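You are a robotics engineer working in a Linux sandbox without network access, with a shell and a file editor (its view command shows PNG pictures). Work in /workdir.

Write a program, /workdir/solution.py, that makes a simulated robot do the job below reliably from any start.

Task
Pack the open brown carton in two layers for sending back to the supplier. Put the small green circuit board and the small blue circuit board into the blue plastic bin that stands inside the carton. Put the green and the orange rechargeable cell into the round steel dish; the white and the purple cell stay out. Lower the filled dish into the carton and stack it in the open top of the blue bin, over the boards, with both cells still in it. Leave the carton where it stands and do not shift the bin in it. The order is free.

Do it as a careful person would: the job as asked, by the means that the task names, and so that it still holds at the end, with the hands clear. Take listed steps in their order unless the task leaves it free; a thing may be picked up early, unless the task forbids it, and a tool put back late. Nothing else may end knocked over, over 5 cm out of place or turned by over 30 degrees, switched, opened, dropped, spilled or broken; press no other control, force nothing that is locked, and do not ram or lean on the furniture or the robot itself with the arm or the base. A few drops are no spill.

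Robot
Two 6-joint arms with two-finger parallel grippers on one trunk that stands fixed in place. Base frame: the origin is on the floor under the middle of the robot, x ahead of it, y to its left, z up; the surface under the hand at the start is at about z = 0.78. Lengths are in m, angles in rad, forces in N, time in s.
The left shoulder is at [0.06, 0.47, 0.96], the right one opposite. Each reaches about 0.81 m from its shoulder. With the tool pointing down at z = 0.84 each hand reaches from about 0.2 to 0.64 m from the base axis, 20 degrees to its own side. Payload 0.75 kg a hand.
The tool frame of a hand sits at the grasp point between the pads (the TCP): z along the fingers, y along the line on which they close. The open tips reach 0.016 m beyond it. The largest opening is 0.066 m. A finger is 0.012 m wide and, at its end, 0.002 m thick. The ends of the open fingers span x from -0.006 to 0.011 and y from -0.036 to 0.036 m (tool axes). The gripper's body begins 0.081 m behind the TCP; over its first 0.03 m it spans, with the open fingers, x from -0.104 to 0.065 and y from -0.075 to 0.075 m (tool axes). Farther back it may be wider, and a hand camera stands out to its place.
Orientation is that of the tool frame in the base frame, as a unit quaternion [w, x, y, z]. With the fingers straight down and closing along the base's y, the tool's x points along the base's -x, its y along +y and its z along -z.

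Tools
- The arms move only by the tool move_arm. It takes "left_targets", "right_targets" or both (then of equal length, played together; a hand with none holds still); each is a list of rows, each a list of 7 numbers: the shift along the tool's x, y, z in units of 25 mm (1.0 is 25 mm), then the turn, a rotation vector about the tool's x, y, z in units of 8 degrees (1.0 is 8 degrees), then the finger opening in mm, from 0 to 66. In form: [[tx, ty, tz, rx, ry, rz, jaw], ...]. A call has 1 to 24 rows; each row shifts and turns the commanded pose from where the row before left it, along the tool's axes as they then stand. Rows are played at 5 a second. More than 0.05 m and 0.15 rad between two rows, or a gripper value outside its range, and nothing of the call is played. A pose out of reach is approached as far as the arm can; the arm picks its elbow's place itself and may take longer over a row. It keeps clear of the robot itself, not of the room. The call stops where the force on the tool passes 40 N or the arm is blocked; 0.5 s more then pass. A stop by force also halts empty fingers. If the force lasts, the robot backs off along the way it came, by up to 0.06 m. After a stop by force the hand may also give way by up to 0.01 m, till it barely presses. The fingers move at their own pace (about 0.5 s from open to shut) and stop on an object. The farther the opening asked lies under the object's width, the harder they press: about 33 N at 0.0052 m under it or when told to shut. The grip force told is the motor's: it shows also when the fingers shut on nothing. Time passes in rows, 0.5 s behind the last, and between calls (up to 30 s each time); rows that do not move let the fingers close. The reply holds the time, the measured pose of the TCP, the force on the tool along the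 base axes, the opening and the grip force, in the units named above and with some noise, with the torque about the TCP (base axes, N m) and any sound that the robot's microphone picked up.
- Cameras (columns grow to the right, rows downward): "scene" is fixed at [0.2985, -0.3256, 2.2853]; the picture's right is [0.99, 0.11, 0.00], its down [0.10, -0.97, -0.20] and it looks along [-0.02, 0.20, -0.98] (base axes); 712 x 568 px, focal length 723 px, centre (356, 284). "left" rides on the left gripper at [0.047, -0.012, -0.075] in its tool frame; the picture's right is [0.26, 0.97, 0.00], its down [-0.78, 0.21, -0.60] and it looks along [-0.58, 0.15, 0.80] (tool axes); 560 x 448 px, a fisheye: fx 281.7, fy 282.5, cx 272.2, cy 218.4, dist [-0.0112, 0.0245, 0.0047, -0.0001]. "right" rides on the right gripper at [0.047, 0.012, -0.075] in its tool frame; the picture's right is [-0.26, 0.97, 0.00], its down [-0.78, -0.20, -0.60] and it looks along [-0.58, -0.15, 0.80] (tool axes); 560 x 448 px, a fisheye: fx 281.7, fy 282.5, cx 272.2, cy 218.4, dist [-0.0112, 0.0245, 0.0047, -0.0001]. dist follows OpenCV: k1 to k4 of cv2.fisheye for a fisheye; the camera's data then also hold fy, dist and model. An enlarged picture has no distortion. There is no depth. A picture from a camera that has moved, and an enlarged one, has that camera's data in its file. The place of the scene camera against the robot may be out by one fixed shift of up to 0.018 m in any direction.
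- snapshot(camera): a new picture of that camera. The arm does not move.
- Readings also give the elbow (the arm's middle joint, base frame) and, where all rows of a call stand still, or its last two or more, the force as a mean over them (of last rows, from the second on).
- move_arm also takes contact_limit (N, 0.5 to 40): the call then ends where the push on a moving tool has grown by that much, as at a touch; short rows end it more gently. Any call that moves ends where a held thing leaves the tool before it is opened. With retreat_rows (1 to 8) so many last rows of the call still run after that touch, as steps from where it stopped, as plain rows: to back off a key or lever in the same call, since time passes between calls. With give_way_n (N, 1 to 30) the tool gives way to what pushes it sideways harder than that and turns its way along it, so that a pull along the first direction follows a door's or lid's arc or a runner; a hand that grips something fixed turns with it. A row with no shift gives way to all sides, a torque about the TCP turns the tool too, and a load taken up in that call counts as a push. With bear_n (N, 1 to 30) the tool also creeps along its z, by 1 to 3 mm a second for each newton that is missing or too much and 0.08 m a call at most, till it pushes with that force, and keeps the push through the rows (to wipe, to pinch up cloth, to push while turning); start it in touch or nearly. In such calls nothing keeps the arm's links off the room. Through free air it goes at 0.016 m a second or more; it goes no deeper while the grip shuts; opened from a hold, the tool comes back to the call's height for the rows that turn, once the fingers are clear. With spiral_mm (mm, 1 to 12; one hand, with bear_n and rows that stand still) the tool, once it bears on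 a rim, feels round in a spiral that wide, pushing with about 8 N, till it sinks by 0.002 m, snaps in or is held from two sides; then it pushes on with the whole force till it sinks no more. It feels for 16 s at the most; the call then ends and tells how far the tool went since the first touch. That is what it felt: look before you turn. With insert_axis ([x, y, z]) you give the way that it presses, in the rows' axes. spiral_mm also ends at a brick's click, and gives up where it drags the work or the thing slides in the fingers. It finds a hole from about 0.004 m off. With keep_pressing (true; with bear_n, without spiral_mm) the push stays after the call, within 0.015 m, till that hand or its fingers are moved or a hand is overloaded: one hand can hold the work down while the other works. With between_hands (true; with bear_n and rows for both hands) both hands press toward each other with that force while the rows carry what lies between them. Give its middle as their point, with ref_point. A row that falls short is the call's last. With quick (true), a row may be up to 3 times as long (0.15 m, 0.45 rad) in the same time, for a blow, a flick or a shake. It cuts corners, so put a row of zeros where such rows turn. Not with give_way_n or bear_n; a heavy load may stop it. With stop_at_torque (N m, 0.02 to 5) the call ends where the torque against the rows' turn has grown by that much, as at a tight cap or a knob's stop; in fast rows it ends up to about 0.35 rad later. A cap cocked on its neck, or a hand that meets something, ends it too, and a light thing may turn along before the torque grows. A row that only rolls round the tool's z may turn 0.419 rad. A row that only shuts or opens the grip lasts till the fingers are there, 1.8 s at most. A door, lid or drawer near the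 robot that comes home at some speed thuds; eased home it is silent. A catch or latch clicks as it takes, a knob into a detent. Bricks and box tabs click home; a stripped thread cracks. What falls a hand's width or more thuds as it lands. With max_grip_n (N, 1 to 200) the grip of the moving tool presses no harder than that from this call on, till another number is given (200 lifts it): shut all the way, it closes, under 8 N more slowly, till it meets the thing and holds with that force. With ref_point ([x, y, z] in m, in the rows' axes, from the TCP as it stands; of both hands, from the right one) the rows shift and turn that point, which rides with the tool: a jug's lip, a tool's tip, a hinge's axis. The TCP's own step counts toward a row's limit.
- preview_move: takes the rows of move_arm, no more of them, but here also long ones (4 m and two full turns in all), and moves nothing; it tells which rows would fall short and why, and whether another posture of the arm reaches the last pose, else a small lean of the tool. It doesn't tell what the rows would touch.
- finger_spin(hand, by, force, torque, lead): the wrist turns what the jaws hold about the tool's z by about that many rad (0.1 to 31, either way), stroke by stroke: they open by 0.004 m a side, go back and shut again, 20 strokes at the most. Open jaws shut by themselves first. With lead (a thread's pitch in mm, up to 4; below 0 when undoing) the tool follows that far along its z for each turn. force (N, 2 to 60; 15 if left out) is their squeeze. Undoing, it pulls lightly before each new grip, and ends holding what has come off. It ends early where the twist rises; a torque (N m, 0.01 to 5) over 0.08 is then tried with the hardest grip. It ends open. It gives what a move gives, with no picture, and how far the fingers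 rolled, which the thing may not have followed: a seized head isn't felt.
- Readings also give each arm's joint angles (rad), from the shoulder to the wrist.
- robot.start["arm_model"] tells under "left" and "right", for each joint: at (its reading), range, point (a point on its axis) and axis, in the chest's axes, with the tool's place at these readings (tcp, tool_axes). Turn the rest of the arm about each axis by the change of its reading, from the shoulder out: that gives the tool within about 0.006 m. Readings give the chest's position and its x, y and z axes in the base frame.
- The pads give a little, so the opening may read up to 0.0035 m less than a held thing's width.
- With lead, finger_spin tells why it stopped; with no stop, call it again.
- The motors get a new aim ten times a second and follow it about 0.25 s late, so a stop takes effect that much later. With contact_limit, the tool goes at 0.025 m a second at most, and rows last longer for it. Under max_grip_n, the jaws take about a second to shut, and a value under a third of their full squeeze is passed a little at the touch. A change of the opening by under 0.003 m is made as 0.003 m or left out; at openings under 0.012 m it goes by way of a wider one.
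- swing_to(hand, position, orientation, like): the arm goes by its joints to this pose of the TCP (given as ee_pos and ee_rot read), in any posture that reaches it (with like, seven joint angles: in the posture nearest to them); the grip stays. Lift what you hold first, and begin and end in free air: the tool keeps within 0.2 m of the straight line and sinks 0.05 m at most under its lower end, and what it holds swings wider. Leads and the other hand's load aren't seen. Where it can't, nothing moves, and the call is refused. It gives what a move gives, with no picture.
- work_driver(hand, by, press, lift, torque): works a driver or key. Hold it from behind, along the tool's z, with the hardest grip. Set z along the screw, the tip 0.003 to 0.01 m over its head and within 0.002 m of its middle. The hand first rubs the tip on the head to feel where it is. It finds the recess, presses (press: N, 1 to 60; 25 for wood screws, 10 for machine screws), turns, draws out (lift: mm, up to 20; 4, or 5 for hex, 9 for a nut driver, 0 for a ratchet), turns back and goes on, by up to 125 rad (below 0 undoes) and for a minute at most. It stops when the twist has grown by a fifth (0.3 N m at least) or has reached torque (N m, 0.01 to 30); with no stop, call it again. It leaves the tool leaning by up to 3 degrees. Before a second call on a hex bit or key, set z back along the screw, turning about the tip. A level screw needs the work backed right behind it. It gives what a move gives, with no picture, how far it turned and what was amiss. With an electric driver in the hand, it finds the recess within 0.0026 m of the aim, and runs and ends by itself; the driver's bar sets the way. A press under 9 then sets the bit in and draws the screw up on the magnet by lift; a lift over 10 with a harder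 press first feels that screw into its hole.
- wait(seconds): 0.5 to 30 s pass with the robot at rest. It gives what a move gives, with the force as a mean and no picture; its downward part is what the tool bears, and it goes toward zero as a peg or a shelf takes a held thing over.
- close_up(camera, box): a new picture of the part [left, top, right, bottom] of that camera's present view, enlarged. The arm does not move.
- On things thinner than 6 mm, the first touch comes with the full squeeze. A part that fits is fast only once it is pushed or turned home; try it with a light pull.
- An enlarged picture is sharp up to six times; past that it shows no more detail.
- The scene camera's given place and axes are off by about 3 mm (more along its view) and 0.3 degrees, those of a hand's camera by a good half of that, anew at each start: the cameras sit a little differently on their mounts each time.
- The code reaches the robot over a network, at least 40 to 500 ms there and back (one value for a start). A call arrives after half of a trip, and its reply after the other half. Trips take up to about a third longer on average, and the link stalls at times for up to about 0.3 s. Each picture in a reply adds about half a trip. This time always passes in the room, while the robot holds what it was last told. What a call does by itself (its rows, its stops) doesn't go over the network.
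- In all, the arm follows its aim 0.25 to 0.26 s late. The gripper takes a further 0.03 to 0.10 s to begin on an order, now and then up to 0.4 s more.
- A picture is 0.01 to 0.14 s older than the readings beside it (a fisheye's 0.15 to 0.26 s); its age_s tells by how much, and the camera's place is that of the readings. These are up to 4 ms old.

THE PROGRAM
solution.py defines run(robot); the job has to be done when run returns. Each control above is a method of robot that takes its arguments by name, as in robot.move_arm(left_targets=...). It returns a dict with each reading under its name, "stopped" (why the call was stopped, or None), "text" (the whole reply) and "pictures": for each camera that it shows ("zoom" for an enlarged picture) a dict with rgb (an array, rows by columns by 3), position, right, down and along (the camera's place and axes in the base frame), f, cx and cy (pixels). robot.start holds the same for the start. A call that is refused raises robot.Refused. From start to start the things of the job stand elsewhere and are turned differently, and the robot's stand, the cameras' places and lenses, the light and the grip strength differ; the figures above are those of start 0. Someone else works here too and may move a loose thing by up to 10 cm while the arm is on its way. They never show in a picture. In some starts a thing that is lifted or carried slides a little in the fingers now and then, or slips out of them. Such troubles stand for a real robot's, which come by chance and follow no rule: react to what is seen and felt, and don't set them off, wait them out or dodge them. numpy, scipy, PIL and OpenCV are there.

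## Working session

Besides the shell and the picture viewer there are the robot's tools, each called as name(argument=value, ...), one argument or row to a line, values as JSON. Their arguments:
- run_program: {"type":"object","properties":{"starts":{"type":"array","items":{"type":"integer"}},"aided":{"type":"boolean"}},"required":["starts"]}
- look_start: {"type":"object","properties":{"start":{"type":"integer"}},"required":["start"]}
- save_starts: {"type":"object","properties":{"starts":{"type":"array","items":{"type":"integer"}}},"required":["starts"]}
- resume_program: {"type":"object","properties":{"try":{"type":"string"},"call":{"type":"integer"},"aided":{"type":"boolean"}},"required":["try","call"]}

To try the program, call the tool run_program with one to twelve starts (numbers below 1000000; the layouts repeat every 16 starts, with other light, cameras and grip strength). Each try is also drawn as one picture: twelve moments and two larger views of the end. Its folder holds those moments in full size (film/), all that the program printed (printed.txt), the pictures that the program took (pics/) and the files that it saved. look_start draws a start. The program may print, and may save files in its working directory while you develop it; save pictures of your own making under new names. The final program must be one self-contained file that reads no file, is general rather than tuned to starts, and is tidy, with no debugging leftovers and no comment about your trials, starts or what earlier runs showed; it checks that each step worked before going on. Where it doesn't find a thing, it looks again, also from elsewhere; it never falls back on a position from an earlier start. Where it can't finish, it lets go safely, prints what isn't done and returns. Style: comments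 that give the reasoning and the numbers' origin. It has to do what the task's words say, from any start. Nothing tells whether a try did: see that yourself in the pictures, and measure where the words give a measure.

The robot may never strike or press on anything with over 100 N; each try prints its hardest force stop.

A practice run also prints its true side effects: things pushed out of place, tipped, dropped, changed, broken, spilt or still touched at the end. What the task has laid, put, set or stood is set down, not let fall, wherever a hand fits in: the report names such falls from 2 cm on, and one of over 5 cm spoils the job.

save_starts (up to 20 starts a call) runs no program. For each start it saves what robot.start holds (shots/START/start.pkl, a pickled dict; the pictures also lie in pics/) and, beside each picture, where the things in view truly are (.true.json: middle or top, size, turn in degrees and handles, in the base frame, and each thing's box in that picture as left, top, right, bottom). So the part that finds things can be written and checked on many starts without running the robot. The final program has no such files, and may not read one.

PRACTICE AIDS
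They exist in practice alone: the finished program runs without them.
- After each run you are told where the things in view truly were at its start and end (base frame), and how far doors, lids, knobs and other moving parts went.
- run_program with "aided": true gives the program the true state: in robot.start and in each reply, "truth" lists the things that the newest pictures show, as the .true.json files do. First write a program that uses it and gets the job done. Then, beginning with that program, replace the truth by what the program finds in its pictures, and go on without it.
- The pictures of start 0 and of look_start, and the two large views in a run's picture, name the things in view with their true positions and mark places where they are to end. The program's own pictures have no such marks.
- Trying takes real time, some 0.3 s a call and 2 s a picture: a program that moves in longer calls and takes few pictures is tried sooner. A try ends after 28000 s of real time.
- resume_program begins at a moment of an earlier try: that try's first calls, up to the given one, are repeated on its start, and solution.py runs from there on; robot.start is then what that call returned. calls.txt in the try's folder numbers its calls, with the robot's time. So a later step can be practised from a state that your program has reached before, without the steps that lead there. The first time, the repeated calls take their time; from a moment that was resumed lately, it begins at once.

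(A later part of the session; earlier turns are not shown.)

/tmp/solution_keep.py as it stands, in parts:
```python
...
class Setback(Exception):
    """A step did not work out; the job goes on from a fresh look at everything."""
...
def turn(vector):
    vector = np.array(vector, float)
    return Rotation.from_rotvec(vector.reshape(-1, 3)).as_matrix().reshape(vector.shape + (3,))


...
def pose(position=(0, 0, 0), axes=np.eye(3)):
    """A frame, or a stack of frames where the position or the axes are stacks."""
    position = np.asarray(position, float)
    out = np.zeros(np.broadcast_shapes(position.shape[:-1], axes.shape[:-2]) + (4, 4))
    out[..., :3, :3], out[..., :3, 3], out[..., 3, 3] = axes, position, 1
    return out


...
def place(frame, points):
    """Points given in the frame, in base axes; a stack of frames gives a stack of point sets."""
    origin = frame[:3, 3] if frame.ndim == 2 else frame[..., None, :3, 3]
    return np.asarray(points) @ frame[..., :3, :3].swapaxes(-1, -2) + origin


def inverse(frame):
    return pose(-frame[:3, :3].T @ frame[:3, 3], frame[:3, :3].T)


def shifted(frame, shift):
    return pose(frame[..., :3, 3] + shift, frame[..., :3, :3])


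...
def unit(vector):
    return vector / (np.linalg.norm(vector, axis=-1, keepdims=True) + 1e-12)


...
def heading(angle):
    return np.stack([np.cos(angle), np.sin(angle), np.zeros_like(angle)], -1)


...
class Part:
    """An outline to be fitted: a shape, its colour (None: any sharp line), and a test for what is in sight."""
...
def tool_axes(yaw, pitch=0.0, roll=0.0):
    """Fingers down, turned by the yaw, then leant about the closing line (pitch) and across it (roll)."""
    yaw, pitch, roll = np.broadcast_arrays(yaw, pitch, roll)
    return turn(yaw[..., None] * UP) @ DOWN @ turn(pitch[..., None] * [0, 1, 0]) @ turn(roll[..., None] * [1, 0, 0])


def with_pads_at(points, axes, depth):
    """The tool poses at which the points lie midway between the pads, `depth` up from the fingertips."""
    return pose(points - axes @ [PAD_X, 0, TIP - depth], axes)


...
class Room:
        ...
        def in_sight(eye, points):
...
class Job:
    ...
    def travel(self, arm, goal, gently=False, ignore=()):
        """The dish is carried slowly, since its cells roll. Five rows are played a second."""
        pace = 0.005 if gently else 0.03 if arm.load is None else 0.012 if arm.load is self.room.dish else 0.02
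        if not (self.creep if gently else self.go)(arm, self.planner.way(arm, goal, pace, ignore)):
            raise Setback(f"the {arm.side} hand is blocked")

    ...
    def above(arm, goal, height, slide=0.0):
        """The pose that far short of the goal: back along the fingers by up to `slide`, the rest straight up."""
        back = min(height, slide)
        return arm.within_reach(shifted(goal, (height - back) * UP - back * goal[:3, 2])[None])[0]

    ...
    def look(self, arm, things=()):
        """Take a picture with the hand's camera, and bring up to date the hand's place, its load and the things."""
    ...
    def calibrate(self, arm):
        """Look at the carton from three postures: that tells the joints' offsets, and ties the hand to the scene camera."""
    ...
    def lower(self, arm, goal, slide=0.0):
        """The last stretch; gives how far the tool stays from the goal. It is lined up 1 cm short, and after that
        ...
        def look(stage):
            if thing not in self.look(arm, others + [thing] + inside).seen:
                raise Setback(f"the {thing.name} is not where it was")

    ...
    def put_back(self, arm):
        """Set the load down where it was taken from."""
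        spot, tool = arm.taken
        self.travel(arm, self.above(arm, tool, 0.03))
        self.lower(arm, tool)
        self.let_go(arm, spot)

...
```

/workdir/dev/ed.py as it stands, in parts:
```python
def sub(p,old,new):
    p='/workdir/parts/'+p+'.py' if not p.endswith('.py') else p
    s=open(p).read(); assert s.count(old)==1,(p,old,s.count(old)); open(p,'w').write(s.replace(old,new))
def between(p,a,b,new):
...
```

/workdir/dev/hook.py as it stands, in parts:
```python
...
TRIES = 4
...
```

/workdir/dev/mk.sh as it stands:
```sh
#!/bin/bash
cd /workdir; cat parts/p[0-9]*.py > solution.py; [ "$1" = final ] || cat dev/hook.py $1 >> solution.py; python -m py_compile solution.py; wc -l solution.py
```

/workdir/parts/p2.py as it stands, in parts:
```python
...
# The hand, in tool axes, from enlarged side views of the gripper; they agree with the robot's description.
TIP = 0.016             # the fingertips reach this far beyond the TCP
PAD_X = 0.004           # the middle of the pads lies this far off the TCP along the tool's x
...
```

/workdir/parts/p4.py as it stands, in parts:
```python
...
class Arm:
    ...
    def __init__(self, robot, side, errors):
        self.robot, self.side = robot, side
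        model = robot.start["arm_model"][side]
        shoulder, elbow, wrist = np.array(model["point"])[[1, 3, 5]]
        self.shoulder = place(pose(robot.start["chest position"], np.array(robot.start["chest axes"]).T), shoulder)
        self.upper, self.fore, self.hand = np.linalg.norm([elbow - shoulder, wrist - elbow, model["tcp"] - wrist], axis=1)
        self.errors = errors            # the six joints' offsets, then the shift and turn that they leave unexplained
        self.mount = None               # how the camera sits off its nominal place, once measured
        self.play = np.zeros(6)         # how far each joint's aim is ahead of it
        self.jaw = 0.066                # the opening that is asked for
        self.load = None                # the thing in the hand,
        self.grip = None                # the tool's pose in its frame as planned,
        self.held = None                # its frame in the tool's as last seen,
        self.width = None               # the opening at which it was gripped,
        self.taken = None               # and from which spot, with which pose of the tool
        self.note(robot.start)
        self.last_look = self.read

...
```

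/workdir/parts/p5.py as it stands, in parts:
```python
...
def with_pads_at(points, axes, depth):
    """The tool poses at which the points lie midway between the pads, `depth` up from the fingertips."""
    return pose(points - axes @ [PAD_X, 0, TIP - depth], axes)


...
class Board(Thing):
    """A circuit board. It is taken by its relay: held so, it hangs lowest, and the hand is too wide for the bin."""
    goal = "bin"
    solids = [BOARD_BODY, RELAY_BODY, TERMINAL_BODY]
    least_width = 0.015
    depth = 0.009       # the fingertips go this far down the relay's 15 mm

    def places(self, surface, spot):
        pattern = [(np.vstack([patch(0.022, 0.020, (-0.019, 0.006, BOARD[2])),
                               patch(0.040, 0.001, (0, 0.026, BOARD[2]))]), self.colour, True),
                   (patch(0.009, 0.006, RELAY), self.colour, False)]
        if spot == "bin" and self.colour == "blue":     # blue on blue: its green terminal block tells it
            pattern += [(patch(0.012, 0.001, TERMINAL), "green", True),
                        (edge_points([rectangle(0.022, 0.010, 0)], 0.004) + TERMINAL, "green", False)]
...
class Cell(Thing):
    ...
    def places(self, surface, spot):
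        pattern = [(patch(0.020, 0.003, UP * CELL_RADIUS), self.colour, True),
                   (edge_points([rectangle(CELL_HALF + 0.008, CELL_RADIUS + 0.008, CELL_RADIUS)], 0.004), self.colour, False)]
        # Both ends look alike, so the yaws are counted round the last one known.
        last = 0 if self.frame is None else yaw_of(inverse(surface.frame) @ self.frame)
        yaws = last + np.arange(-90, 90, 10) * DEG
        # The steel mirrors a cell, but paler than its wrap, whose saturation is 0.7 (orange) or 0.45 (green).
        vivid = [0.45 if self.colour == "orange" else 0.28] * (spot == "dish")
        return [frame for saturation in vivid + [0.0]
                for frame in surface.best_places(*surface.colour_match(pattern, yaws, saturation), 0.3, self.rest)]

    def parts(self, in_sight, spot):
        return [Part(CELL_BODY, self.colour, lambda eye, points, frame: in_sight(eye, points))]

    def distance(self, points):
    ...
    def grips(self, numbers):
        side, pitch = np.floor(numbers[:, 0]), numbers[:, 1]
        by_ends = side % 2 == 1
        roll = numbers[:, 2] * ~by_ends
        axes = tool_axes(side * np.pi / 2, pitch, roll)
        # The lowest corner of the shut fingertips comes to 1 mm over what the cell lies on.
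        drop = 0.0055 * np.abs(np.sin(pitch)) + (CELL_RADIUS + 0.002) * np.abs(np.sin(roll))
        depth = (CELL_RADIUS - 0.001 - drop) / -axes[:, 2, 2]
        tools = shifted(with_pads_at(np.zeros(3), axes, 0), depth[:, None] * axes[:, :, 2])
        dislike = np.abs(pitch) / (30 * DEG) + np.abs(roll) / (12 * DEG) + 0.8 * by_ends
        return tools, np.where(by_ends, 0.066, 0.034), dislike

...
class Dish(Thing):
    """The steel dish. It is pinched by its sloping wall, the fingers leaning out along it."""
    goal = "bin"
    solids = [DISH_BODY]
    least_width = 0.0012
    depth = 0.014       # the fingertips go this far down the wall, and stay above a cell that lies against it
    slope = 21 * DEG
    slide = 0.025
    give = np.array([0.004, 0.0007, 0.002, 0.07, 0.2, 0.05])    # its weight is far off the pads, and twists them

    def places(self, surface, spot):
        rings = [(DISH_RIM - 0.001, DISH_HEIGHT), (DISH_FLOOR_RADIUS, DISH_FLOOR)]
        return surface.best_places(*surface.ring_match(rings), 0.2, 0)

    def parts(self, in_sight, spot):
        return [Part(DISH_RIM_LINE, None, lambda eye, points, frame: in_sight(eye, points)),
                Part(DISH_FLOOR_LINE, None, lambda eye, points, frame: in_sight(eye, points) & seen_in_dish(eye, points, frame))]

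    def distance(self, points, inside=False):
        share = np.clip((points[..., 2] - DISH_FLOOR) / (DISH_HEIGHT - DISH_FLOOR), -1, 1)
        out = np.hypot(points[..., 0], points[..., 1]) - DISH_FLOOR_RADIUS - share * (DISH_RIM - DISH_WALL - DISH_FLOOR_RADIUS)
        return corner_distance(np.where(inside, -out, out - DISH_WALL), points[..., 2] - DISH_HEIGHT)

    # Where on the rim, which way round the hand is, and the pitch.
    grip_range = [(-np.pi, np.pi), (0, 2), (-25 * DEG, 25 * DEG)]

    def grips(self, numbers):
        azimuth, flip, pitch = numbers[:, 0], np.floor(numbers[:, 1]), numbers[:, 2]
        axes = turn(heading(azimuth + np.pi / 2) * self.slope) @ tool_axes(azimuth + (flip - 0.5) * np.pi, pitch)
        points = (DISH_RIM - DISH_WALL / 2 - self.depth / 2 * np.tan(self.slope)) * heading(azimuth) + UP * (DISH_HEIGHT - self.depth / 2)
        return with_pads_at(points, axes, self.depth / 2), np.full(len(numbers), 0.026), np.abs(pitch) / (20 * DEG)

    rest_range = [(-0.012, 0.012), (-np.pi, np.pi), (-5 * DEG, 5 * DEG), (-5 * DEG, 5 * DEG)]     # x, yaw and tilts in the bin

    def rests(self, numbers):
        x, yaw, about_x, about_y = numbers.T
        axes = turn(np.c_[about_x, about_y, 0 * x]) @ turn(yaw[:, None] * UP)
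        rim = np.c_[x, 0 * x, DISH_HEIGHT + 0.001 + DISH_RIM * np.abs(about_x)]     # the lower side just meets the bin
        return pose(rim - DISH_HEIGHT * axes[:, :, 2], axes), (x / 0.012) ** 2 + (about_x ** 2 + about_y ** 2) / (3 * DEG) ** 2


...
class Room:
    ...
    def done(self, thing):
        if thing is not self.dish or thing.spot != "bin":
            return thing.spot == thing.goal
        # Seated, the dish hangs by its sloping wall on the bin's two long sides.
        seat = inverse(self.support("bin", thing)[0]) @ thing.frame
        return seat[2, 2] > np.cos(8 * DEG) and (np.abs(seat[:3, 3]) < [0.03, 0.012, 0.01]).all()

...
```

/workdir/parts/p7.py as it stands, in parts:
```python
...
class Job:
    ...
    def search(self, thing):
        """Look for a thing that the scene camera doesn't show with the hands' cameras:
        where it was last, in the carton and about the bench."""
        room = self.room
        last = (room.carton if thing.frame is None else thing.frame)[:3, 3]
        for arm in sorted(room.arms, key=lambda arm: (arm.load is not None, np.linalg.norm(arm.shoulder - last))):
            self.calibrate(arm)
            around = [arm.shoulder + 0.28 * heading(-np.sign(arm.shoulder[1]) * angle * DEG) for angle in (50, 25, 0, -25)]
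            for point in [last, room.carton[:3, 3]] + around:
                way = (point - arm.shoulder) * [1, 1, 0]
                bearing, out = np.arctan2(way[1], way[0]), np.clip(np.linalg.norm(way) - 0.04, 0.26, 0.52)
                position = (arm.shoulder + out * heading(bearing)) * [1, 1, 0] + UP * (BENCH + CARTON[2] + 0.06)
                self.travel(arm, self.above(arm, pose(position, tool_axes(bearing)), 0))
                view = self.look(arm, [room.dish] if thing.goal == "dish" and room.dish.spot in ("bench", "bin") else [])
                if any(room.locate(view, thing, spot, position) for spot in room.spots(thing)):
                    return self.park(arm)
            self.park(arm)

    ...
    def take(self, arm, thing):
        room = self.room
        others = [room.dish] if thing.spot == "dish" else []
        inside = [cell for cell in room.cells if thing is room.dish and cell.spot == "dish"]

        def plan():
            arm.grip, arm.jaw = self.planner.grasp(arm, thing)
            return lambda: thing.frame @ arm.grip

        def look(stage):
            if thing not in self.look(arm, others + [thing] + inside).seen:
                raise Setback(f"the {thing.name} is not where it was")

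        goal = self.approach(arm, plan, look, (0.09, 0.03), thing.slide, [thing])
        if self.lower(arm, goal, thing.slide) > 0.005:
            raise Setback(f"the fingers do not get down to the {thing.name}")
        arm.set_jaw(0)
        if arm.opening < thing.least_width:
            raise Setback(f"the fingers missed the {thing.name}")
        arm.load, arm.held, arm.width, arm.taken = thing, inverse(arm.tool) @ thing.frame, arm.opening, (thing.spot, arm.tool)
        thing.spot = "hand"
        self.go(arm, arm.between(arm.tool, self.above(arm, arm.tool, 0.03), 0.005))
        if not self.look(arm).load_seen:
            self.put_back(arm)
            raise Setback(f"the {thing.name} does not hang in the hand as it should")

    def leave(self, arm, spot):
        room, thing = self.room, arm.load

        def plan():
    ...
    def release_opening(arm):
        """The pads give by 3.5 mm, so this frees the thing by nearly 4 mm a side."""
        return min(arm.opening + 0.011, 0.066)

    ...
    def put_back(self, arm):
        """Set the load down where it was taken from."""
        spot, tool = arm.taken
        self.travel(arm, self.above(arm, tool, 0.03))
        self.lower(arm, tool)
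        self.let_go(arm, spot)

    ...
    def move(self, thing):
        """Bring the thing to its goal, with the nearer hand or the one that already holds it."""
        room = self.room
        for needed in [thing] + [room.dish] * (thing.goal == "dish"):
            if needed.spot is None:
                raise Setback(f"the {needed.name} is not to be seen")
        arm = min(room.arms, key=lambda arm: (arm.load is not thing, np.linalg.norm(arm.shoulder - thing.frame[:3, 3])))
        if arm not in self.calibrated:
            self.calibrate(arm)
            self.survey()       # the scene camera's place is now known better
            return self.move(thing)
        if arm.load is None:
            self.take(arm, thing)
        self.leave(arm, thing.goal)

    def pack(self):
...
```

View /tmp/m0.png

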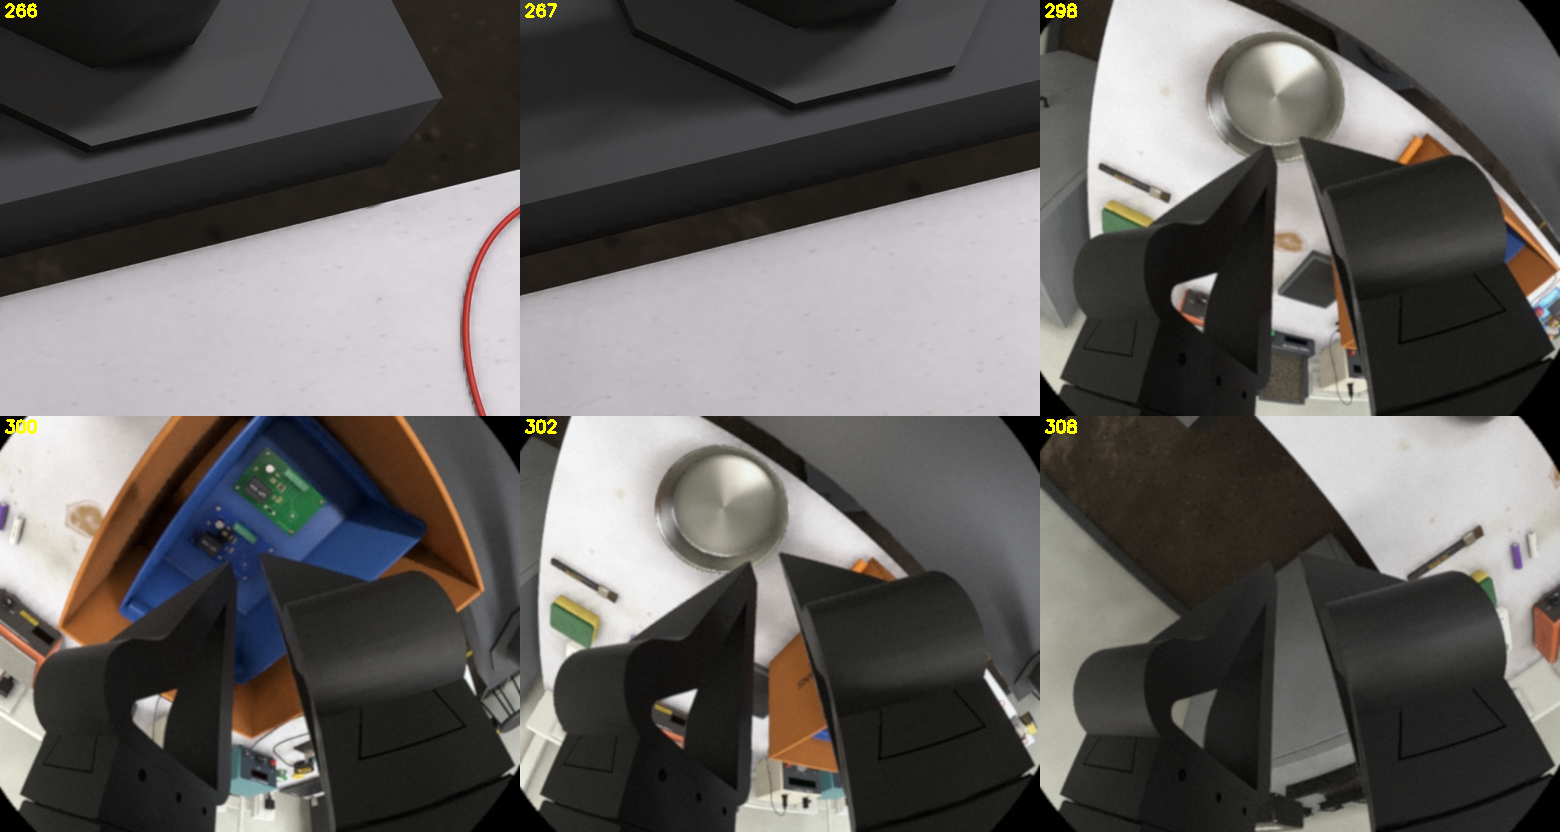

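```bash
cd /workdir; cat dev/ed.py; cat dev/t2.py; cat > /tmp/e.py <<'E'
exec(open('dev/ed.py').read())
between('p5',"    # Where on the rim, which way round the hand is, and the pitch.","    rest_range = [(-0.012, 0.012)",'''    # Where on the rim, which way round the hand is, the pitch, and how far the fingertips go down the wall's 30 mm.
    # The dish's weight levers the fingers apart, and only a deep hold keeps it level under a weak grip. The
    # shallow one is for where a cell lies against the wall: it stays above the cell.
    grip_range = [(-np.pi, np.pi), (0, 2), (-25 * DEG, 25 * DEG), (0.014, 0.025)]

    def grips(self, numbers):
        azimuth, flip, pitch, depth = numbers[:, 0], np.floor(numbers[:, 1]), numbers[:, 2], numbers[:, 3:]
        axes = turn(heading(azimuth + np.pi / 2) * self.slope) @ tool_axes(azimuth + (flip - 0.5) * np.pi, pitch)
        points = (DISH_RIM - DISH_WALL / 2 - depth / 2 * np.tan(self.slope)) * heading(azimuth) + UP * (DISH_HEIGHT - depth / 2)
        dislike = np.abs(pitch) / (20 * DEG) + (0.025 - depth[:, 0]) / 0.002
        return with_pads_at(points, axes, depth / 2), np.full(len(numbers), 0.026), dislike

''')
sub('p5','''    depth = 0.014       # the fingertips go this far down the wall, and stay above a cell that lies against it
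    slope = 21 * DEG
    slide = 0.025
''','''    slope = 21 * DEG
    slide = 0.03
''')
sub('p5','''    return pose(points - axes @ [PAD_X, 0, TIP - depth], axes)''','''    return pose(points - axes @ [PAD_X, 0, TIP] + depth * axes[..., 2], axes)''')
sub('p5','''        tools = shifted(with_pads_at(np.zeros(3), axes, 0), depth[:, None] * axes[:, :, 2])
''','''        tools = with_pads_at(np.zeros(3), axes, depth[:, None])
''')
sub('p5',"    depth = 0.009       # the fingertips go this far down the relay's 15 mm","    depth = 0.012       # the fingertips go this far down the relay's 15 mm")
sub('p5','''        # The steel mirrors a cell, but paler than its wrap, whose saturation is 0.7 (orange) or 0.45 (green).
        vivid = [0.45 if self.colour == "orange" else 0.28] * (spot == "dish")
        return [frame for saturation in vivid + [0.0]
''','''        # The wrap's saturation is 0.7 (orange) or 0.45 (green). Its mirror image in the steel is paler, and
        # so is the brown floor beside the bench; but so is the wrap itself under glare.
        return [frame for saturation in (0.45 if self.colour == "orange" else 0.28, 0.0)
''')
sub('p5','''        return [Part(CELL_BODY, self.colour, lambda eye, points, frame: in_sight(eye, points))]
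''','''        def stands_out(eye, points, frame):     # against the carton behind it, an orange edge doesn't
            behind = 0.02 * (self.colour == "orange" and spot == "bench")
            return in_sight(eye, points) & in_sight(eye, points + behind * unit(points - eye))
        return [Part(CELL_BODY, self.colour, stands_out)]
''')
sub('p7','''        if not self.look(arm).load_seen:
            self.put_back(arm)
            raise Setback(f"the {thing.name} does not hang in the hand as it should")

    def leave(self, arm, spot):
        room, thing = self.room, arm.load
''','''        self.check_hold(arm)

    def check_hold(self, arm):
        """Look at the load. If it has slid or swung in the fingers (15 mm are some 15 degrees), it is put back to
        be taken anew. So is one that the camera can't make out, unless that goes on: then the opening is trusted."""
        thing, seen = arm.load, self.look(arm).load_seen
        if gap(arm.held, inverse(arm.grip)) > 0.015 if seen else thing.tries <= TRIES // 2:
            self.put_back(arm)
            raise Setback(f"the {thing.name} does not hang in the hand as it should")

    def leave(self, arm, spot):
        room, thing = self.room, arm.load
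        if spot == "bin":       # a load that has swung down would catch on the carton's rim
            short = BENCH + CARTON[2] + 0.025 - place(arm.tool @ arm.held, thing.points)[:, 2].min()
            self.travel(arm, self.above(arm, arm.tool, max(short, 0)))
            self.check_hold(arm)
''')
sub('p7','''        self.travel(arm, self.above(arm, tool, 0.03))
        self.lower(arm, tool)
''','''        self.travel(arm, self.above(arm, tool, 0.05))
        self.lower(arm, tool)
''')
sub('p7','''            self.calibrate(arm)
            around =''','''            if arm.load is None:
                arm.jaw = WIDE_OPEN     # else the fingers hide most of the view
            self.calibrate(arm)
            around =''')
sub('p2',"TIP = 0.016 ","WIDE_OPEN = 0.066       # the largest opening\nTIP = 0.016 ")
sub('p4',"self.jaw = 0.066                #","self.jaw = WIDE_OPEN            #")
sub('p5',"np.where(by_ends, 0.066, 0.034)","np.where(by_ends, WIDE_OPEN, 0.034)")
sub('p7',"arm.opening + 0.011, 0.066)","arm.opening + 0.011, WIDE_OPEN)")
E
python /tmp/e.py; dev/mk.sh; time python dev/t2.py 0 2 5 8 10 13 14 2>&1 | cut -c1-170
```

```text
def sub(p,old,new):
    p='/workdir/parts/'+p+'.py' if not p.endswith('.py') else p
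    s=open(p).read(); assert s.count(old)==1,(p,old,s.count(old)); open(p,'w').write(s.replace(old,new))
def between(p,a,b,new):
    p='/workdir/parts/'+p+'.py' if not p.endswith('.py') else p
    s=open(p).read(); assert s.count(a)==1,(a,s.count(a)); i=s.index(a); j=s.index(b,i); open(p,'w').write(s[:i]+new+s[j:])
exec(open('/workdir/dev/t1.py').read().split("if __name__")[0])
def fr(f): return '%s yaw %.0f lean %.0f'%(f[:3,3]*1000,yaw_of(f[:3,:3]@DOWN)/DEG,np.arccos(min(1,abs(f[2,2])))/DEG)
def setup(st):
    S=pickle.load(open(f'/workdir/shots/{st}/start.pkl','rb')); T={}
    for c in ('scene','left','right'): true_frames(json.load(open(f'/workdir/shots/{st}/pics/000_{c}.true.json'))['things'],T)
    job=Job(Fake(S)); room=job.room; b=T['bin']; room.state[30:]=[b[0,3],b[1,3]+.001,DEG,b[0,3],b[1,3],4*DEG]
    for t in room.things: t.spot,t.frame='bench',T[t.name]
    room.clutter=[(0.01,np.ones((5,5)))]
    return job
def play(job,verbose=True):
    room=job.room; P=job.planner
    for t in room.things:
        arm=room.arms[t not in room.boards]; arm.read=job.park_pose(arm); t0=time.time()
        def way(goal,ig=()):
            p=P.way(arm,goal,0.01,ig); arm.read=p[-1]; return '%.0f@%.0f'%(P.clearances(arm,p,arm.jaw,ig)[0].min()*1000,p[:,2,3].max()*1000)
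        try:
            grip,arm.jaw=P.grasp(arm,t); g=t.frame@grip; out=[t.name,fr(g),'op %.0f c %.0f s %.2f'%(arm.jaw*1000,P.clearances(arm,g[None],arm.jaw,[t])[0][0]*1000,arm.strain(g))]
            out+=[way(job.above(arm,g,.09,t.slide)),way(job.above(arm,g,.03,t.slide),[t])]
            arm.load,arm.held,arm.width=t,inverse(grip),{'b':.025,'c':.05 if arm.jaw>.06 else .014,'d':.003}[t.name.split()[-1][0]]; t.spot='hand'; arm.jaw=arm.width
            sup=room.support(t.goal,t)[0]; rest=P.rest(arm,t.goal,arm.width+.011); g=sup@rest@grip
            out+=['|',fr(g),'c %.0f s %.2f'%(P.clearances(arm,g[None],arm.width+.011)[0][0]*1000,arm.strain(g)),'rest',rest[:3,3]*1000,'%.0f'%(np.arccos(rest[2,2])/DEG)]
            top=0.08 if t.goal=='dish' else .985-sup[2,3]
            out+=[way(job.above(arm,g,top)),way(job.above(arm,g,.025))]
            room.note(t,t.goal,sup@flat_pose(*rest[:2,3],t.rest,yaw_of(rest))); arm.load=None
        except Setback as e: out=['FAIL',t.name,e]; arm.load=None
        if verbose or out[0]=='FAIL': print('  ',*out,'%.1fs'%(time.time()-t0))
if __name__=='__main__':
    for st in map(int,sys.argv[1:]): print(st); play(setup(st))
1606 solution.py
0
   green board [337.2 361.  806. ] yaw 86 lean 0 op 43 c 51 s -0.31 78@1075 61@886 | [305.7 -33.2 830.2] yaw -3 lean 14 c 4 s -0.42 rest [-52.3 -12.2  13. ] 14 16@1027 8@
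   blue board [355.6 256.2 806. ] yaw 66 lean 0 op 43 c 82 s -0.41 78@1075 82@886 | [372.9  32.4 830.6] yaw -176 lean 15 c 5 s -0.07 rest [53.  15.9 13.2] 15 19@1028 7@10
   green cell [ 428.8 -318.2  797. ] yaw 108 lean 0 op 34 c 40 s -0.45 79@1075 52@877 | [ 274.3 -310.6  812. ] yaw 36 lean 0 c 37 s -0.29 rest [-0.  0.  8.] 0 18@892 47@8
   orange cell [ 442.1 -440.4  797. ] yaw -59 lean 0 op 34 c 82 s -0.42 79@1074 102@877 | [ 294.7 -337.8  812. ] yaw 37 lean 0 c 9 s -0.29 rest [27.9 19.6  8. ] 0 29@892 
   dish [ 252.2 -245.8  812.8] yaw 19 lean 21 op 26 c 33 s -0.55 24@1075 23@891 | [282.1 -40.8 919.4] yaw 128 lean 16 c 8 s -0.62 rest [-2.8 -2.8  6.3] 6 18@1030 24@1021 
2
   green board [282.  312.7 806. ] yaw 50 lean 0 op 43 c 69 s -0.27 78@1074 84@886 | [305.7 -33.2 830.2] yaw -3 lean 14 c 4 s -0.42 rest [-52.3 -12.2  13. ] 14 24@1027 8@
   blue board [411.9 310.8 806. ] yaw -103 lean 0 op 43 c 85 s -0.45 78@1075 85@886 | [372.9  32.4 830.6] yaw -176 lean 15 c 5 s -0.07 rest [53.  15.9 13.2] 15 21@1028 7@
   green cell [ 460.6 -243.2  797. ] yaw 26 lean 0 op 34 c 65 s -0.58 65@1076 65@877 | [ 273.4 -332.8  812. ] yaw 33 lean 0 c 37 s -0.24 rest [0. 0. 8.] 0 21@892 47@883 0
   orange cell [ 440.9 -397.   797. ] yaw 91 lean 0 op 34 c 56 s -0.43 79@1074 73@877 | [ 253.9 -304.8  812. ] yaw 34 lean 0 c 9 s -0.25 rest [-11.   32.2   8. ] 0 19@892
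   dish [ 289.4 -402.   812.8] yaw 13 lean 21 op 26 c 38 s -0.20 60@1073 56@891 | [287.1 -47.  919.9] yaw -52 lean 16 c 9 s -0.62 rest [-2.4 -3.   6.6] 6 25@1031 25@1021 
5
   green board [289.1 375.2 806. ] yaw -11 lean 0 op 43 c 85 s -0.22 78@1073 94@886 | [372.5  82.1 830. ] yaw -177 lean 14 c 5 s -0.40 rest [51.6 15.2 12.3] 14 21@1027 8@
   blue board [447.1 420.4 806. ] yaw 132 lean 0 op 43 c 96 s -0.37 78@1076 126@886 | [313.4  17.8 831.9] yaw 5 lean 14 c 5 s -0.44 rest [-42.4 -13.9  12.5] 14 16@1029 9@
   green cell [ 398.3 -198.1  797. ] yaw 100 lean 0 op 34 c 25 s -0.53 42@1076 25@877 | [ 266.9 -277.3  812. ] yaw 44 lean 0 c 37 s -0.31 rest [-0.  0.  8.] 0 15@892 47@8
   orange cell [ 388.2 -132.3  798.2] yaw 7 lean 9 op 34 c 14 s -0.48 18@1076 14@878 | [ 240.6 -251.2  813.2] yaw 45 lean 9 c 10 s -0.32 rest [ 26.  -28.7   8. ] 0 19@893
   dish [ 283.5 -347.   812.8] yaw 13 lean 21 op 26 c 34 s -0.20 60@1074 52@892 | [287.5   3.2 919.9] yaw -53 lean 16 c 9 s -0.63 rest [-2.1 -3.   6.6] 6 25@1031 25@1021 
8
   green board [338.8 337.1 806. ] yaw -147 lean 0 op 43 c 79 s -0.32 78@1077 93@886 | [305.7 -33.2 830.2] yaw -3 lean 14 c 4 s -0.42 rest [-52.3 -12.2  13. ] 14 22@1027 
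   blue board [434.5 192.3 806. ] yaw 75 lean 0 op 43 c 17 s -0.58 18@1076 17@886 | [372.9  32.4 830.6] yaw -176 lean 15 c 5 s -0.07 rest [53.  15.9 13.2] 15 17@1028 7@10
   green cell [ 453.8 -223.8  797. ] yaw 17 lean 0 op 34 c 43 s -0.56 44@1076 44@877 | [ 288.2 -303.6  812. ] yaw 35 lean 0 c 37 s -0.31 rest [0.1 0.1 8. ] 0 17@892 47@88
   orange cell [ 390.1 -171.1  796.9] yaw -71 lean 13 op 66 c 15 s -0.46 18@1076 15@877 | [ 297.9 -324.1  811.9] yaw 125 lean 13 c 14 s -0.33 rest [-24.7 -14.6   8. ] 0 1
   dish [ 256.6 -242.3  812.8] yaw 27 lean 21 op 26 c 27 s -0.54 24@1075 18@891 | [281.7 -40.4 919.6] yaw 127 lean 16 c 9 s -0.63 rest [-3.  -2.9  6.4] 6 18@1031 25@1021 
10
   green board [287.3 291.8 806. ] yaw -96 lean 0 op 43 c 20 s -0.29 43@1075 20@886 | [416.7  81.6 829.5] yaw -177 lean 14 c 5 s -0.15 rest [44.1 15.  10.9] 14 20@1027 8@
   blue board [483.9 338.4 806. ] yaw 62 lean 0 op 43 c 96 s -0.57 78@1075 113@886 | [363.6  17.4 831. ] yaw 6 lean 14 c 6 s -0.51 rest [-42.9 -14.4  11.8] 14 25@1028 8@1
   green cell [ 459.8 -167.   797. ] yaw -93 lean 0 op 34 c 22 s -0.46 47@1076 34@877 | [ 325.7 -180.   812. ] yaw 49 lean 0 c 22 s -0.48 rest [-0. -0.  8.] 0 32@892 22@8
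   orange cell [ 448.8 -323.2  797. ] yaw -18 lean 0 op 34 c 64 s -0.49 79@1075 82@877 | [ 351.2 -202.4  812. ] yaw 49 lean 0 c 9 s -0.49 rest [-24.8  23.3   8. ] 0 29@89
   dish [ 316.  -252.4  812.6] yaw -8 lean 21 op 26 c 14 s -0.16 60@1075 33@892 | [337.6   3.8 919.7] yaw -53 lean 16 c 8 s -0.52 rest [-1.2 -3.2  6.8] 5 18@1031 25@1021 
13
   green board [277.6 382.5 806. ] yaw -5 lean 0 op 43 c 80 s -0.17 78@1073 88@886 | [315.7  65.3 831.3] yaw 4 lean 15 c 5 s -0.46 rest [-44.7 -17.2  13.8] 15 24@1028 6@1
   blue board [414.1 375.6 806. ] yaw -22 lean 0 op 43 c 93 s -0.42 78@1074 93@886 | [374.6 132.2 830.6] yaw -179 lean 15 c 5 s -0.54 rest [54.  14.5 13.3] 15 18@1028 7@1
   green cell [427.2 -47.8 796.1] yaw -95 lean 26 op 66 c 14 s -0.34 22@1077 14@876 | [ 329.5 -228.9  811.1] yaw 53 lean 26 c 13 s -0.60 rest [-5.   3.7  8. ] 0 16@891 35
   orange cell [ 458.8 -254.4  797. ] yaw -20 lean 0 op 34 c 32 s -0.57 67@1075 41@877 | [ 349.4 -208.4  812. ] yaw -36 lean 0 c 12 s -0.48 rest [ 25.2 -17.7   8. ] 0 29@
   dish [ 330.8 -300.7  812.8] yaw -1 lean 21 op 26 c 26 s -0.23 60@1074 46@891 | [287.1  53.3 920. ] yaw -53 lean 16 c 9 s -0.33 rest [-2.3 -3.   6.6] 6 20@1031 25@1021 
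14
   green board [367.4 346.4 806. ] yaw -15 lean 0 op 43 c 91 s -0.36 78@1074 105@886 | [293.8  25.6 832.9] yaw 5 lean 14 c 5 s -0.28 rest [-40.   13.8  14. ] 14 17@1030 9
   blue board [396.3 202.  806. ] yaw 113 lean 0 op 43 c 27 s -0.15 27@1076 27@886 | [368.8  31.9 830.5] yaw -176 lean 14 c 5 s -0.09 rest [48.6 15.6 13. ] 14 27@1028 8@1
   green cell [ 419.4 -169.4  796.9] yaw -104 lean 14 op 34 c 15 s -0.33 18@1076 15@877 | [ 288.4 -202.7  811.9] yaw 11 lean 14 c 16 s -0.67 rest [ 0. -0.  8.] 0 15@900 1
   orange cell [ 386.  -350.8  797. ] yaw 3 lean 0 op 34 c 57 s -0.36 79@1074 68@877 | [ 292.1 -236.8  812. ] yaw 10 lean 0 c 9 s -0.37 rest [33.6  5.5  8. ] 0 28@892 24@
   dish [ 348.7 -224.5  812.8] yaw 70 lean 21 op 26 c 15 s -0.69 47@1076 22@892 | [287.4 -46.9 919.7] yaw -53 lean 16 c 9 s -0.62 rest [-2.2 -2.9  6.4] 6 23@1050 25@1021 
real	0m31.483s
user	0m30.315s
sys	0m1.097s
```

```bash
cd /workdir; cat > /tmp/e.py <<'E'
exec(open('dev/ed.py').read())
sub('p5',"(0.014, 0.025)]","(0.014, 0.022)]")
sub('p5',"(0.025 - depth[:, 0]) / 0.002","(0.022 - depth[:, 0]) / 0.0015")
sub('p5',"seat[2, 2] > np.cos(8 * DEG)","seat[2, 2] > np.cos(10 * DEG)")
E
python /tmp/e.py; dev/mk.sh; python dev/t2.py 0 10 13 2>&1 | grep dish | cut -c1-190
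```

```text
1606 solution.py
   dish [ 253.3 -244.4  815.7] yaw 18 lean 21 op 26 c 31 s -0.56 23@1075 21@895 | [281.6 -40.4 921.1] yaw 127 lean 16 c 9 s -0.61 rest [-1.7 -2.6  5.7] 5 17@1032 25@1023 0.9s
   dish [ 320.  -253.8  815.7] yaw -6 lean 21 op 26 c 14 s -0.16 63@1075 35@894 | [336.7   3.4 921.4] yaw -53 lean 16 c 9 s -0.51 rest [-1.2 -2.7  5.9] 5 26@1032 25@1023 1.0s
   dish [ 330.8 -301.8  815.7] yaw -1 lean 21 op 26 c 27 s -0.24 63@1074 48@894 | [286.7  53.3 921.5] yaw -53 lean 16 c 9 s -0.34 rest [-1.3 -2.7  5.9] 5 19@1032 26@1023 0.9s
```

run_program(
  starts=[14,30,35,46,19,22],
  aided=true,
)

```text
start 14: the program ran to its end; ended at 356 s after 241 calls; force stops 0; side effects: none; picture: runs/023_start14/film.png
truly, at the start (base frame, m): green relay board middle [0.369, 0.323, 0.791], turned 75.0 degrees; repair bin middle [0.34, -0.001, 0.846], turned -86.0 degrees; burnt blue relay board middle [0.382, 0.179, 0.791], turned 23.0 degrees; green rechargeable cell middle [0.421, -0.163, 0.787], turned 166.0 degrees; screw dish top [0.282, -0.204, 0.794], turned -89.0 degrees; orange rechargeable cell middle [0.382, -0.351, 0.787], turned -87.0 degrees; steel parts dish middle [0.282, -0.204, 0.801], turned -89.0 degrees; open carton middle [0.34, 0.0, 0.87], turned -3.0 degrees; large blue capacitor middle [0.53, 0.17, 0.822], turned -90.0 degrees; power transistor middle [0.507, 0.02, 0.782], turned -90.0 degrees; yellow capacitor discharger middle [0.541, 0.085, 0.788], turned -90.0 degrees; fresh carbon filter cassette middle [0.55, -0.07, 0.787], turned -90.0 degrees; power transistor middle [0.537, 0.02, 0.782], turned -90.0 degrees; white rechargeable cell middle [0.58, -0.29, 0.787], turned -90.0 degrees; power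 transistor middle [0.567, 0.02, 0.782], turned -90.0 degrees; purple rechargeable cell middle [0.58, -0.33, 0.787], turned -90.0 degrees
truly, at the end (base frame, m): green relay board middle [0.301, 0.008, 0.799], turned 94.0 degrees; repair bin middle [0.34, -0.001, 0.846], turned -86.0 degrees; burnt blue relay board middle [0.386, 0.017, 0.799], turned 95.0 degrees; green rechargeable cell middle [0.376, 0.031, 0.886], turned -141.0 degrees; screw dish top [0.34, -0.004, 0.884], turned -150.0 degrees; orange rechargeable cell middle [0.367, 0.021, 0.888], turned 45.0 degrees; steel parts dish middle [0.34, -0.004, 0.891], turned -150.0 degrees; red probe lead middle [0.337, 0.684, 0.787]; black probe lead middle [0.36, 0.711, 0.79]; flux brush middle [0.495, -0.453, 0.784], turned -90.0 degrees; soldering iron stand middle [0.575, 0.49, 0.808], turned -90.0 degrees
truly, parts that move: multimeter dial turns from 0 (shut) to 120 (open) degrees: 0 at the start, 0 to 0 on the way, 0 at the end; test fan rotor turns from 0 (shut) to 360 (open) degrees: 0 at the start, 0 to 0 on the way, 0 at the end; multimeter light button slides from 0 (shut) to 2 (open) mm: -0 at the start, -0 to -0 on the way, -0 at the end; preheater dial turns from 0 (shut) to 140 (open) degrees: 0 at the start, 0 to 0 on the way, 0 at the end
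Setback: the blue board slipped out of the fingers

start 30: the program ran to its end; ended at 349 s after 223 calls; force stops 0; side effects: none; picture: runs/023_start30/film.png
truly, at the start (base frame, m): green relay board middle [0.369, 0.323, 0.791], turned 75.0 degrees; repair bin middle [0.34, -0.001, 0.846], turned -86.0 degrees; burnt blue relay board middle [0.382, 0.179, 0.791], turned 23.0 degrees; green rechargeable cell middle [0.421, -0.163, 0.787], turned 166.0 degrees; screw dish top [0.282, -0.204, 0.794], turned -89.0 degrees; orange rechargeable cell middle [0.382, -0.351, 0.787], turned -87.0 degrees; steel parts dish middle [0.282, -0.204, 0.801], turned -89.0 degrees; open carton middle [0.34, 0.0, 0.87], turned -3.0 degrees; large blue capacitor middle [0.53, 0.17, 0.822], turned -90.0 degrees; power transistor middle [0.506, 0.02, 0.782], turned -90.0 degrees; yellow capacitor discharger middle [0.541, 0.085, 0.788], turned -90.0 degrees; fresh carbon filter cassette middle [0.55, -0.07, 0.787], turned -90.0 degrees; power transistor middle [0.536, 0.02, 0.782], turned -90.0 degrees; white rechargeable cell middle [0.58, -0.29, 0.787], turned -90.0 degrees; power transistor middle [0.566, 0.02, 0.782], turned -90.0 degrees; purple rechargeable cell middle [0.58, -0.33, 0.787], turned -90.0 degrees
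truly, at the end (base frame, m): green relay board middle [0.303, 0.009, 0.799], turned 95.0 degrees; repair bin middle [0.34, -0.001, 0.846], turned -86.0 degrees; burnt blue relay board middle [0.388, 0.019, 0.799], turned 97.0 degrees; green rechargeable cell middle [0.388, -0.023, 0.896], turned 145.0 degrees; screw dish top [0.341, -0.004, 0.89], turned 149.0 degrees; orange rechargeable cell middle [0.375, -0.015, 0.896], turned -114.0 degrees; steel parts dish middle [0.341, -0.003, 0.897], turned 149.0 degrees; red probe lead middle [0.337, 0.684, 0.787]; black probe lead middle [0.36, 0.711, 0.79]; flux brush middle [0.495, -0.453, 0.784], turned -90.0 degrees; soldering iron stand middle [0.575, 0.49, 0.808], turned -90.0 degrees
truly, parts that move: multimeter dial turns from 0 (shut) to 120 (open) degrees: 0 at the start, 0 to 0 on the way, 0 at the end; test fan rotor turns from 0 (shut) to 360 (open) degrees: 0 at the start, 0 to 0 on the way, 0 at the end; multimeter light button slides from 0 (shut) to 2 (open) mm: -0 at the start, -0 to -0 on the way, -0 at the end; preheater dial turns from 0 (shut) to 140 (open) degrees: 0 at the start, 0 to 0 on the way, 0 at the end

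start 35: the program ran to its end; ended at 505 s after 391 calls; force stops 0; side effects: screw dish was dropped, not set down; steel parts dish was let fall 16 cm into its place; picture: runs/023_start35/film.png
truly, at the start (base frame, m): green relay board middle [0.257, 0.336, 0.791], turned 67.0 degrees; repair bin middle [0.34, -0.001, 0.846], turned -86.0 degrees; burnt blue relay board middle [0.326, 0.234, 0.791], turned -8.0 degrees; green rechargeable cell middle [0.425, -0.183, 0.787], turned -83.0 degrees; screw dish top [0.261, -0.229, 0.794], turned 4.0 degrees; orange rechargeable cell middle [0.433, -0.407, 0.787], turned 155.0 degrees; steel parts dish middle [0.261, -0.229, 0.801], turned 4.0 degrees; open carton middle [0.34, 0.0, 0.87], turned -3.0 degrees; large blue capacitor middle [0.53, 0.17, 0.822], turned -90.0 degrees; power transistor middle [0.506, 0.02, 0.782], turned -90.0 degrees; yellow capacitor discharger middle [0.541, 0.085, 0.788], turned -90.0 degrees; power transistor middle [0.536, 0.02, 0.782], turned -90.0 degrees; fresh carbon filter cassette middle [0.55, -0.07, 0.787], turned -90.0 degrees; power transistor middle [0.566, 0.02, 0.782], turned -90.0 degrees; white rechargeable cell middle [0.58, -0.29, 0.787], turned -90.0 degrees; purple rechargeable cell middle [0.58, -0.33, 0.787], turned -90.0 degrees
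truly, at the end (base frame, m): green relay board middle [0.329, 0.162, 0.799], turned 81.0 degrees; repair bin middle [0.367, 0.142, 0.846], turned -98.0 degrees; burnt blue relay board middle [0.42, 0.15, 0.799], turned 86.0 degrees; screw dish top [0.428, -0.075, 0.794], turned 30.0 degrees; orange rechargeable cell middle [0.433, -0.08, 0.801], turned -42.0 degrees; steel parts dish middle [0.428, -0.075, 0.801], turned 30.0 degrees; red probe lead middle [0.337, 0.684, 0.787]; black probe lead middle [0.36, 0.711, 0.79]; flux brush middle [0.495, -0.453, 0.784], turned -90.0 degrees; soldering iron stand middle [0.575, 0.49, 0.808], turned -90.0 degrees
truly, parts that move: multimeter dial turns from 0 (shut) to 120 (open) degrees: 0 at the start, 0 to 0 on the way, 0 at the end; test fan rotor turns from 0 (shut) to 360 (open) degrees: 0 at the start, -1.3 to 0 on the way, -1.3 at the end; multimeter light button slides from 0 (shut) to 2 (open) mm: -0 at the start, -0 to -0 on the way, -0 at the end; preheater dial turns from 0 (shut) to 140 (open) degrees: 0 at the start, 0 to 0 on the way, 0 at the end; charger spring contact slides from 0 (shut) to 4 (open) mm: -0 at the start, -0 to -0 on the way, -0 at the end; pliers handle turns from 0 (shut) to 28 (open) degrees: -0 at the start, -0 to -0 on the way, -0 at the end
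Setback: the blue board does not hang in the hand as it should
Setback: the bin is not where it was
Setback: the dish slipped out of the fingers
Setback: the green cell is not to be seen
Setback: the green cell is not to be seen
Setback: the green cell is not to be seen
Not done: the green cell is not in its place in the dish.
Not done: the dish is not in its place in the bin.

start 46: the program ran to its end; ended at 410 s after 220 calls; force stops 0; side effects: none; picture: runs/023_start46/film.png
truly, at the start (base frame, m): green relay board middle [0.369, 0.323, 0.791], turned 75.0 degrees; repair bin middle [0.34, -0.001, 0.846], turned -86.0 degrees; burnt blue relay board middle [0.382, 0.179, 0.791], turned 23.0 degrees; green rechargeable cell middle [0.421, -0.163, 0.787], turned 166.0 degrees; screw dish top [0.282, -0.204, 0.794], turned -89.0 degrees; orange rechargeable cell middle [0.382, -0.351, 0.787], turned -87.0 degrees; steel parts dish middle [0.282, -0.204, 0.801], turned -89.0 degrees; open carton middle [0.34, 0.0, 0.87], turned -3.0 degrees; large blue capacitor middle [0.53, 0.17, 0.822], turned -90.0 degrees; power transistor middle [0.506, 0.02, 0.782], turned -90.0 degrees; yellow capacitor discharger middle [0.541, 0.085, 0.788], turned -90.0 degrees; power transistor middle [0.536, 0.02, 0.782], turned -90.0 degrees; power transistor middle [0.566, 0.02, 0.782], turned -90.0 degrees; fresh carbon filter cassette middle [0.55, -0.07, 0.787], turned -90.0 degrees
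truly, at the end (base frame, m): green relay board middle [0.299, 0.009, 0.799], turned 94.0 degrees; repair bin middle [0.34, -0.001, 0.846], turned -86.0 degrees; burnt blue relay board middle [0.391, 0.019, 0.799], turned 97.0 degrees; green rechargeable cell middle [0.39, -0.011, 0.893], turned 156.0 degrees; screw dish top [0.338, -0.003, 0.89], turned 148.0 degrees; orange rechargeable cell middle [0.374, -0.008, 0.894], turned -158.0 degrees; steel parts dish middle [0.339, -0.002, 0.897], turned 148.0 degrees; red probe lead middle [0.337, 0.684, 0.787]; black probe lead middle [0.36, 0.711, 0.79]; flux brush middle [0.495, -0.453, 0.784], turned -90.0 degrees; soldering iron stand middle [0.575, 0.49, 0.808], turned -90.0 degrees; red test probe middle [0.569, 0.695, 0.785], turned -90.0 degrees
truly, parts that move: multimeter dial turns from 0 (shut) to 120 (open) degrees: 0 at the start, 0 to 0 on the way, 0 at the end; test fan rotor turns from 0 (shut) to 360 (open) degrees: 0 at the start, 0 to 0 on the way, 0 at the end; multimeter light button slides from 0 (shut) to 2 (open) mm: -0 at the start, -0 to -0 on the way, -0 at the end; preheater dial turns from 0 (shut) to 140 (open) degrees: 0 at the start, 0 to 0 on the way, 0 at the end

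start 19: the program ran to its end; ended at 370 s after 235 calls; force stops 0; side effects: none; picture: runs/023_start19/film.png
truly, at the start (base frame, m): green relay board middle [0.257, 0.336, 0.791], turned 67.0 degrees; repair bin middle [0.34, -0.001, 0.846], turned -86.0 degrees; burnt blue relay board middle [0.326, 0.234, 0.791], turned -8.0 degrees; green rechargeable cell middle [0.425, -0.183, 0.787], turned -83.0 degrees; screw dish top [0.261, -0.229, 0.794], turned 4.0 degrees; orange rechargeable cell middle [0.433, -0.407, 0.787], turned 155.0 degrees; steel parts dish middle [0.261, -0.229, 0.801], turned 4.0 degrees; open carton middle [0.34, 0.0, 0.87], turned -3.0 degrees; power transistor middle [0.507, 0.02, 0.782], turned -90.0 degrees; large blue capacitor middle [0.53, 0.17, 0.822], turned -90.0 degrees; yellow capacitor discharger middle [0.541, 0.085, 0.788], turned -90.0 degrees; power transistor middle [0.537, 0.02, 0.782], turned -90.0 degrees; fresh carbon filter cassette middle [0.55, -0.07, 0.787], turned -90.0 degrees; power transistor middle [0.567, 0.02, 0.782], turned -90.0 degrees
truly, at the end (base frame, m): green relay board middle [0.303, 0.01, 0.799], turned 93.0 degrees; repair bin middle [0.34, -0.001, 0.846], turned -86.0 degrees; burnt blue relay board middle [0.391, 0.013, 0.799], turned 89.0 degrees; green rechargeable cell middle [0.346, 0.037, 0.895], turned 107.0 degrees; screw dish top [0.339, -0.002, 0.889], turned -161.0 degrees; orange rechargeable cell middle [0.328, 0.042, 0.896], turned 122.0 degrees; steel parts dish middle [0.34, -0.002, 0.896], turned -161.0 degrees; red probe lead middle [0.337, 0.684, 0.787]; black probe lead middle [0.36, 0.711, 0.79]; flux brush middle [0.495, -0.453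, 0.784], turned -90.0 degrees; soldering iron stand middle [0.575, 0.49, 0.808], turned -90.0 degrees; red test probe middle [0.569, 0.695, 0.785], turned -90.0 degrees
truly, parts that move: multimeter dial turns from 0 (shut) to 120 (open) degrees: 0 at the start, 0 to 0 on the way, 0 at the end; test fan rotor turns from 0 (shut) to 360 (open) degrees: 0 at the start, 0 to 0 on the way, 0 at the end; multimeter light button slides from 0 (shut) to 2 (open) mm: -0 at the start, -0 to -0 on the way, -0 at the end; preheater dial turns from 0 (shut) to 140 (open) degrees: 0 at the start, 0 to 0 on the way, 0 at the end
Setback: the left hand has no room or reach to set the green board down

start 22: the program ran to its end; ended at 336 s after 218 calls; force stops 0; side effects: none; picture: runs/023_start22/film.png
truly, at the start (base frame, m): green relay board middle [0.263, 0.269, 0.791], turned -144.0 degrees; repair bin middle [0.34, -0.001, 0.846], turned -86.0 degrees; burnt blue relay board middle [0.407, 0.25, 0.791], turned -7.0 degrees; green rechargeable cell middle [0.435, -0.282, 0.787], turned 140.0 degrees; screw dish top [0.279, -0.241, 0.794], turned -175.0 degrees; orange rechargeable cell middle [0.397, -0.21, 0.787], turned 170.0 degrees; steel parts dish middle [0.279, -0.241, 0.801], turned -175.0 degrees; open carton middle [0.34, 0.0, 0.87], turned -3.0 degrees; large blue capacitor middle [0.53, 0.17, 0.822], turned -90.0 degrees; power transistor middle [0.507, 0.02, 0.782], turned -90.0 degrees; yellow capacitor discharger middle [0.541, 0.085, 0.788], turned -90.0 degrees; power transistor middle [0.537, 0.02, 0.782], turned -90.0 degrees; fresh carbon filter cassette middle [0.55, -0.07, 0.787], turned -90.0 degrees; power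 transistor middle [0.567, 0.02, 0.782], turned -90.0 degrees
truly, at the end (base frame, m): green relay board middle [0.296, -0.013, 0.799], turned -89.0 degrees; repair bin middle [0.34, -0.001, 0.846], turned -86.0 degrees; burnt blue relay board middle [0.388, 0.013, 0.799], turned 86.0 degrees; green rechargeable cell middle [0.348, 0.034, 0.89], turned 81.0 degrees; screw dish top [0.341, -0.003, 0.884], turned 132.0 degrees; orange rechargeable cell middle [0.35, 0.048, 0.89], turned 81.0 degrees; steel parts dish middle [0.341, -0.002, 0.891], turned 132.0 degrees; red probe lead middle [0.337, 0.684, 0.787]; black probe lead middle [0.36, 0.711, 0.79]; flux brush middle [0.495, -0.453, 0.784], turned -90.0 degrees; soldering iron stand middle [0.575, 0.49, 0.808], turned -90.0 degrees
truly, parts that move: multimeter dial turns from 0 (shut) to 120 (open) degrees: 0 at the start, 0 to 0 on the way, 0 at the end; test fan rotor turns from 0 (shut) to 360 (open) degrees: 0 at the start, 0 to 0 on the way, 0 at the end; multimeter light button slides from 0 (shut) to 2 (open) mm: -0 at the start, -0 to -0 on the way, -0 at the end; preheater dial turns from 0 (shut) to 140 (open) degrees: 0 at the start, 0 to 0 on the way, 0 at the end; charger spring contact slides from 0 (shut) to 4 (open) mm: -0 at the start, -0 to -0 on the way, -0 at the end
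```

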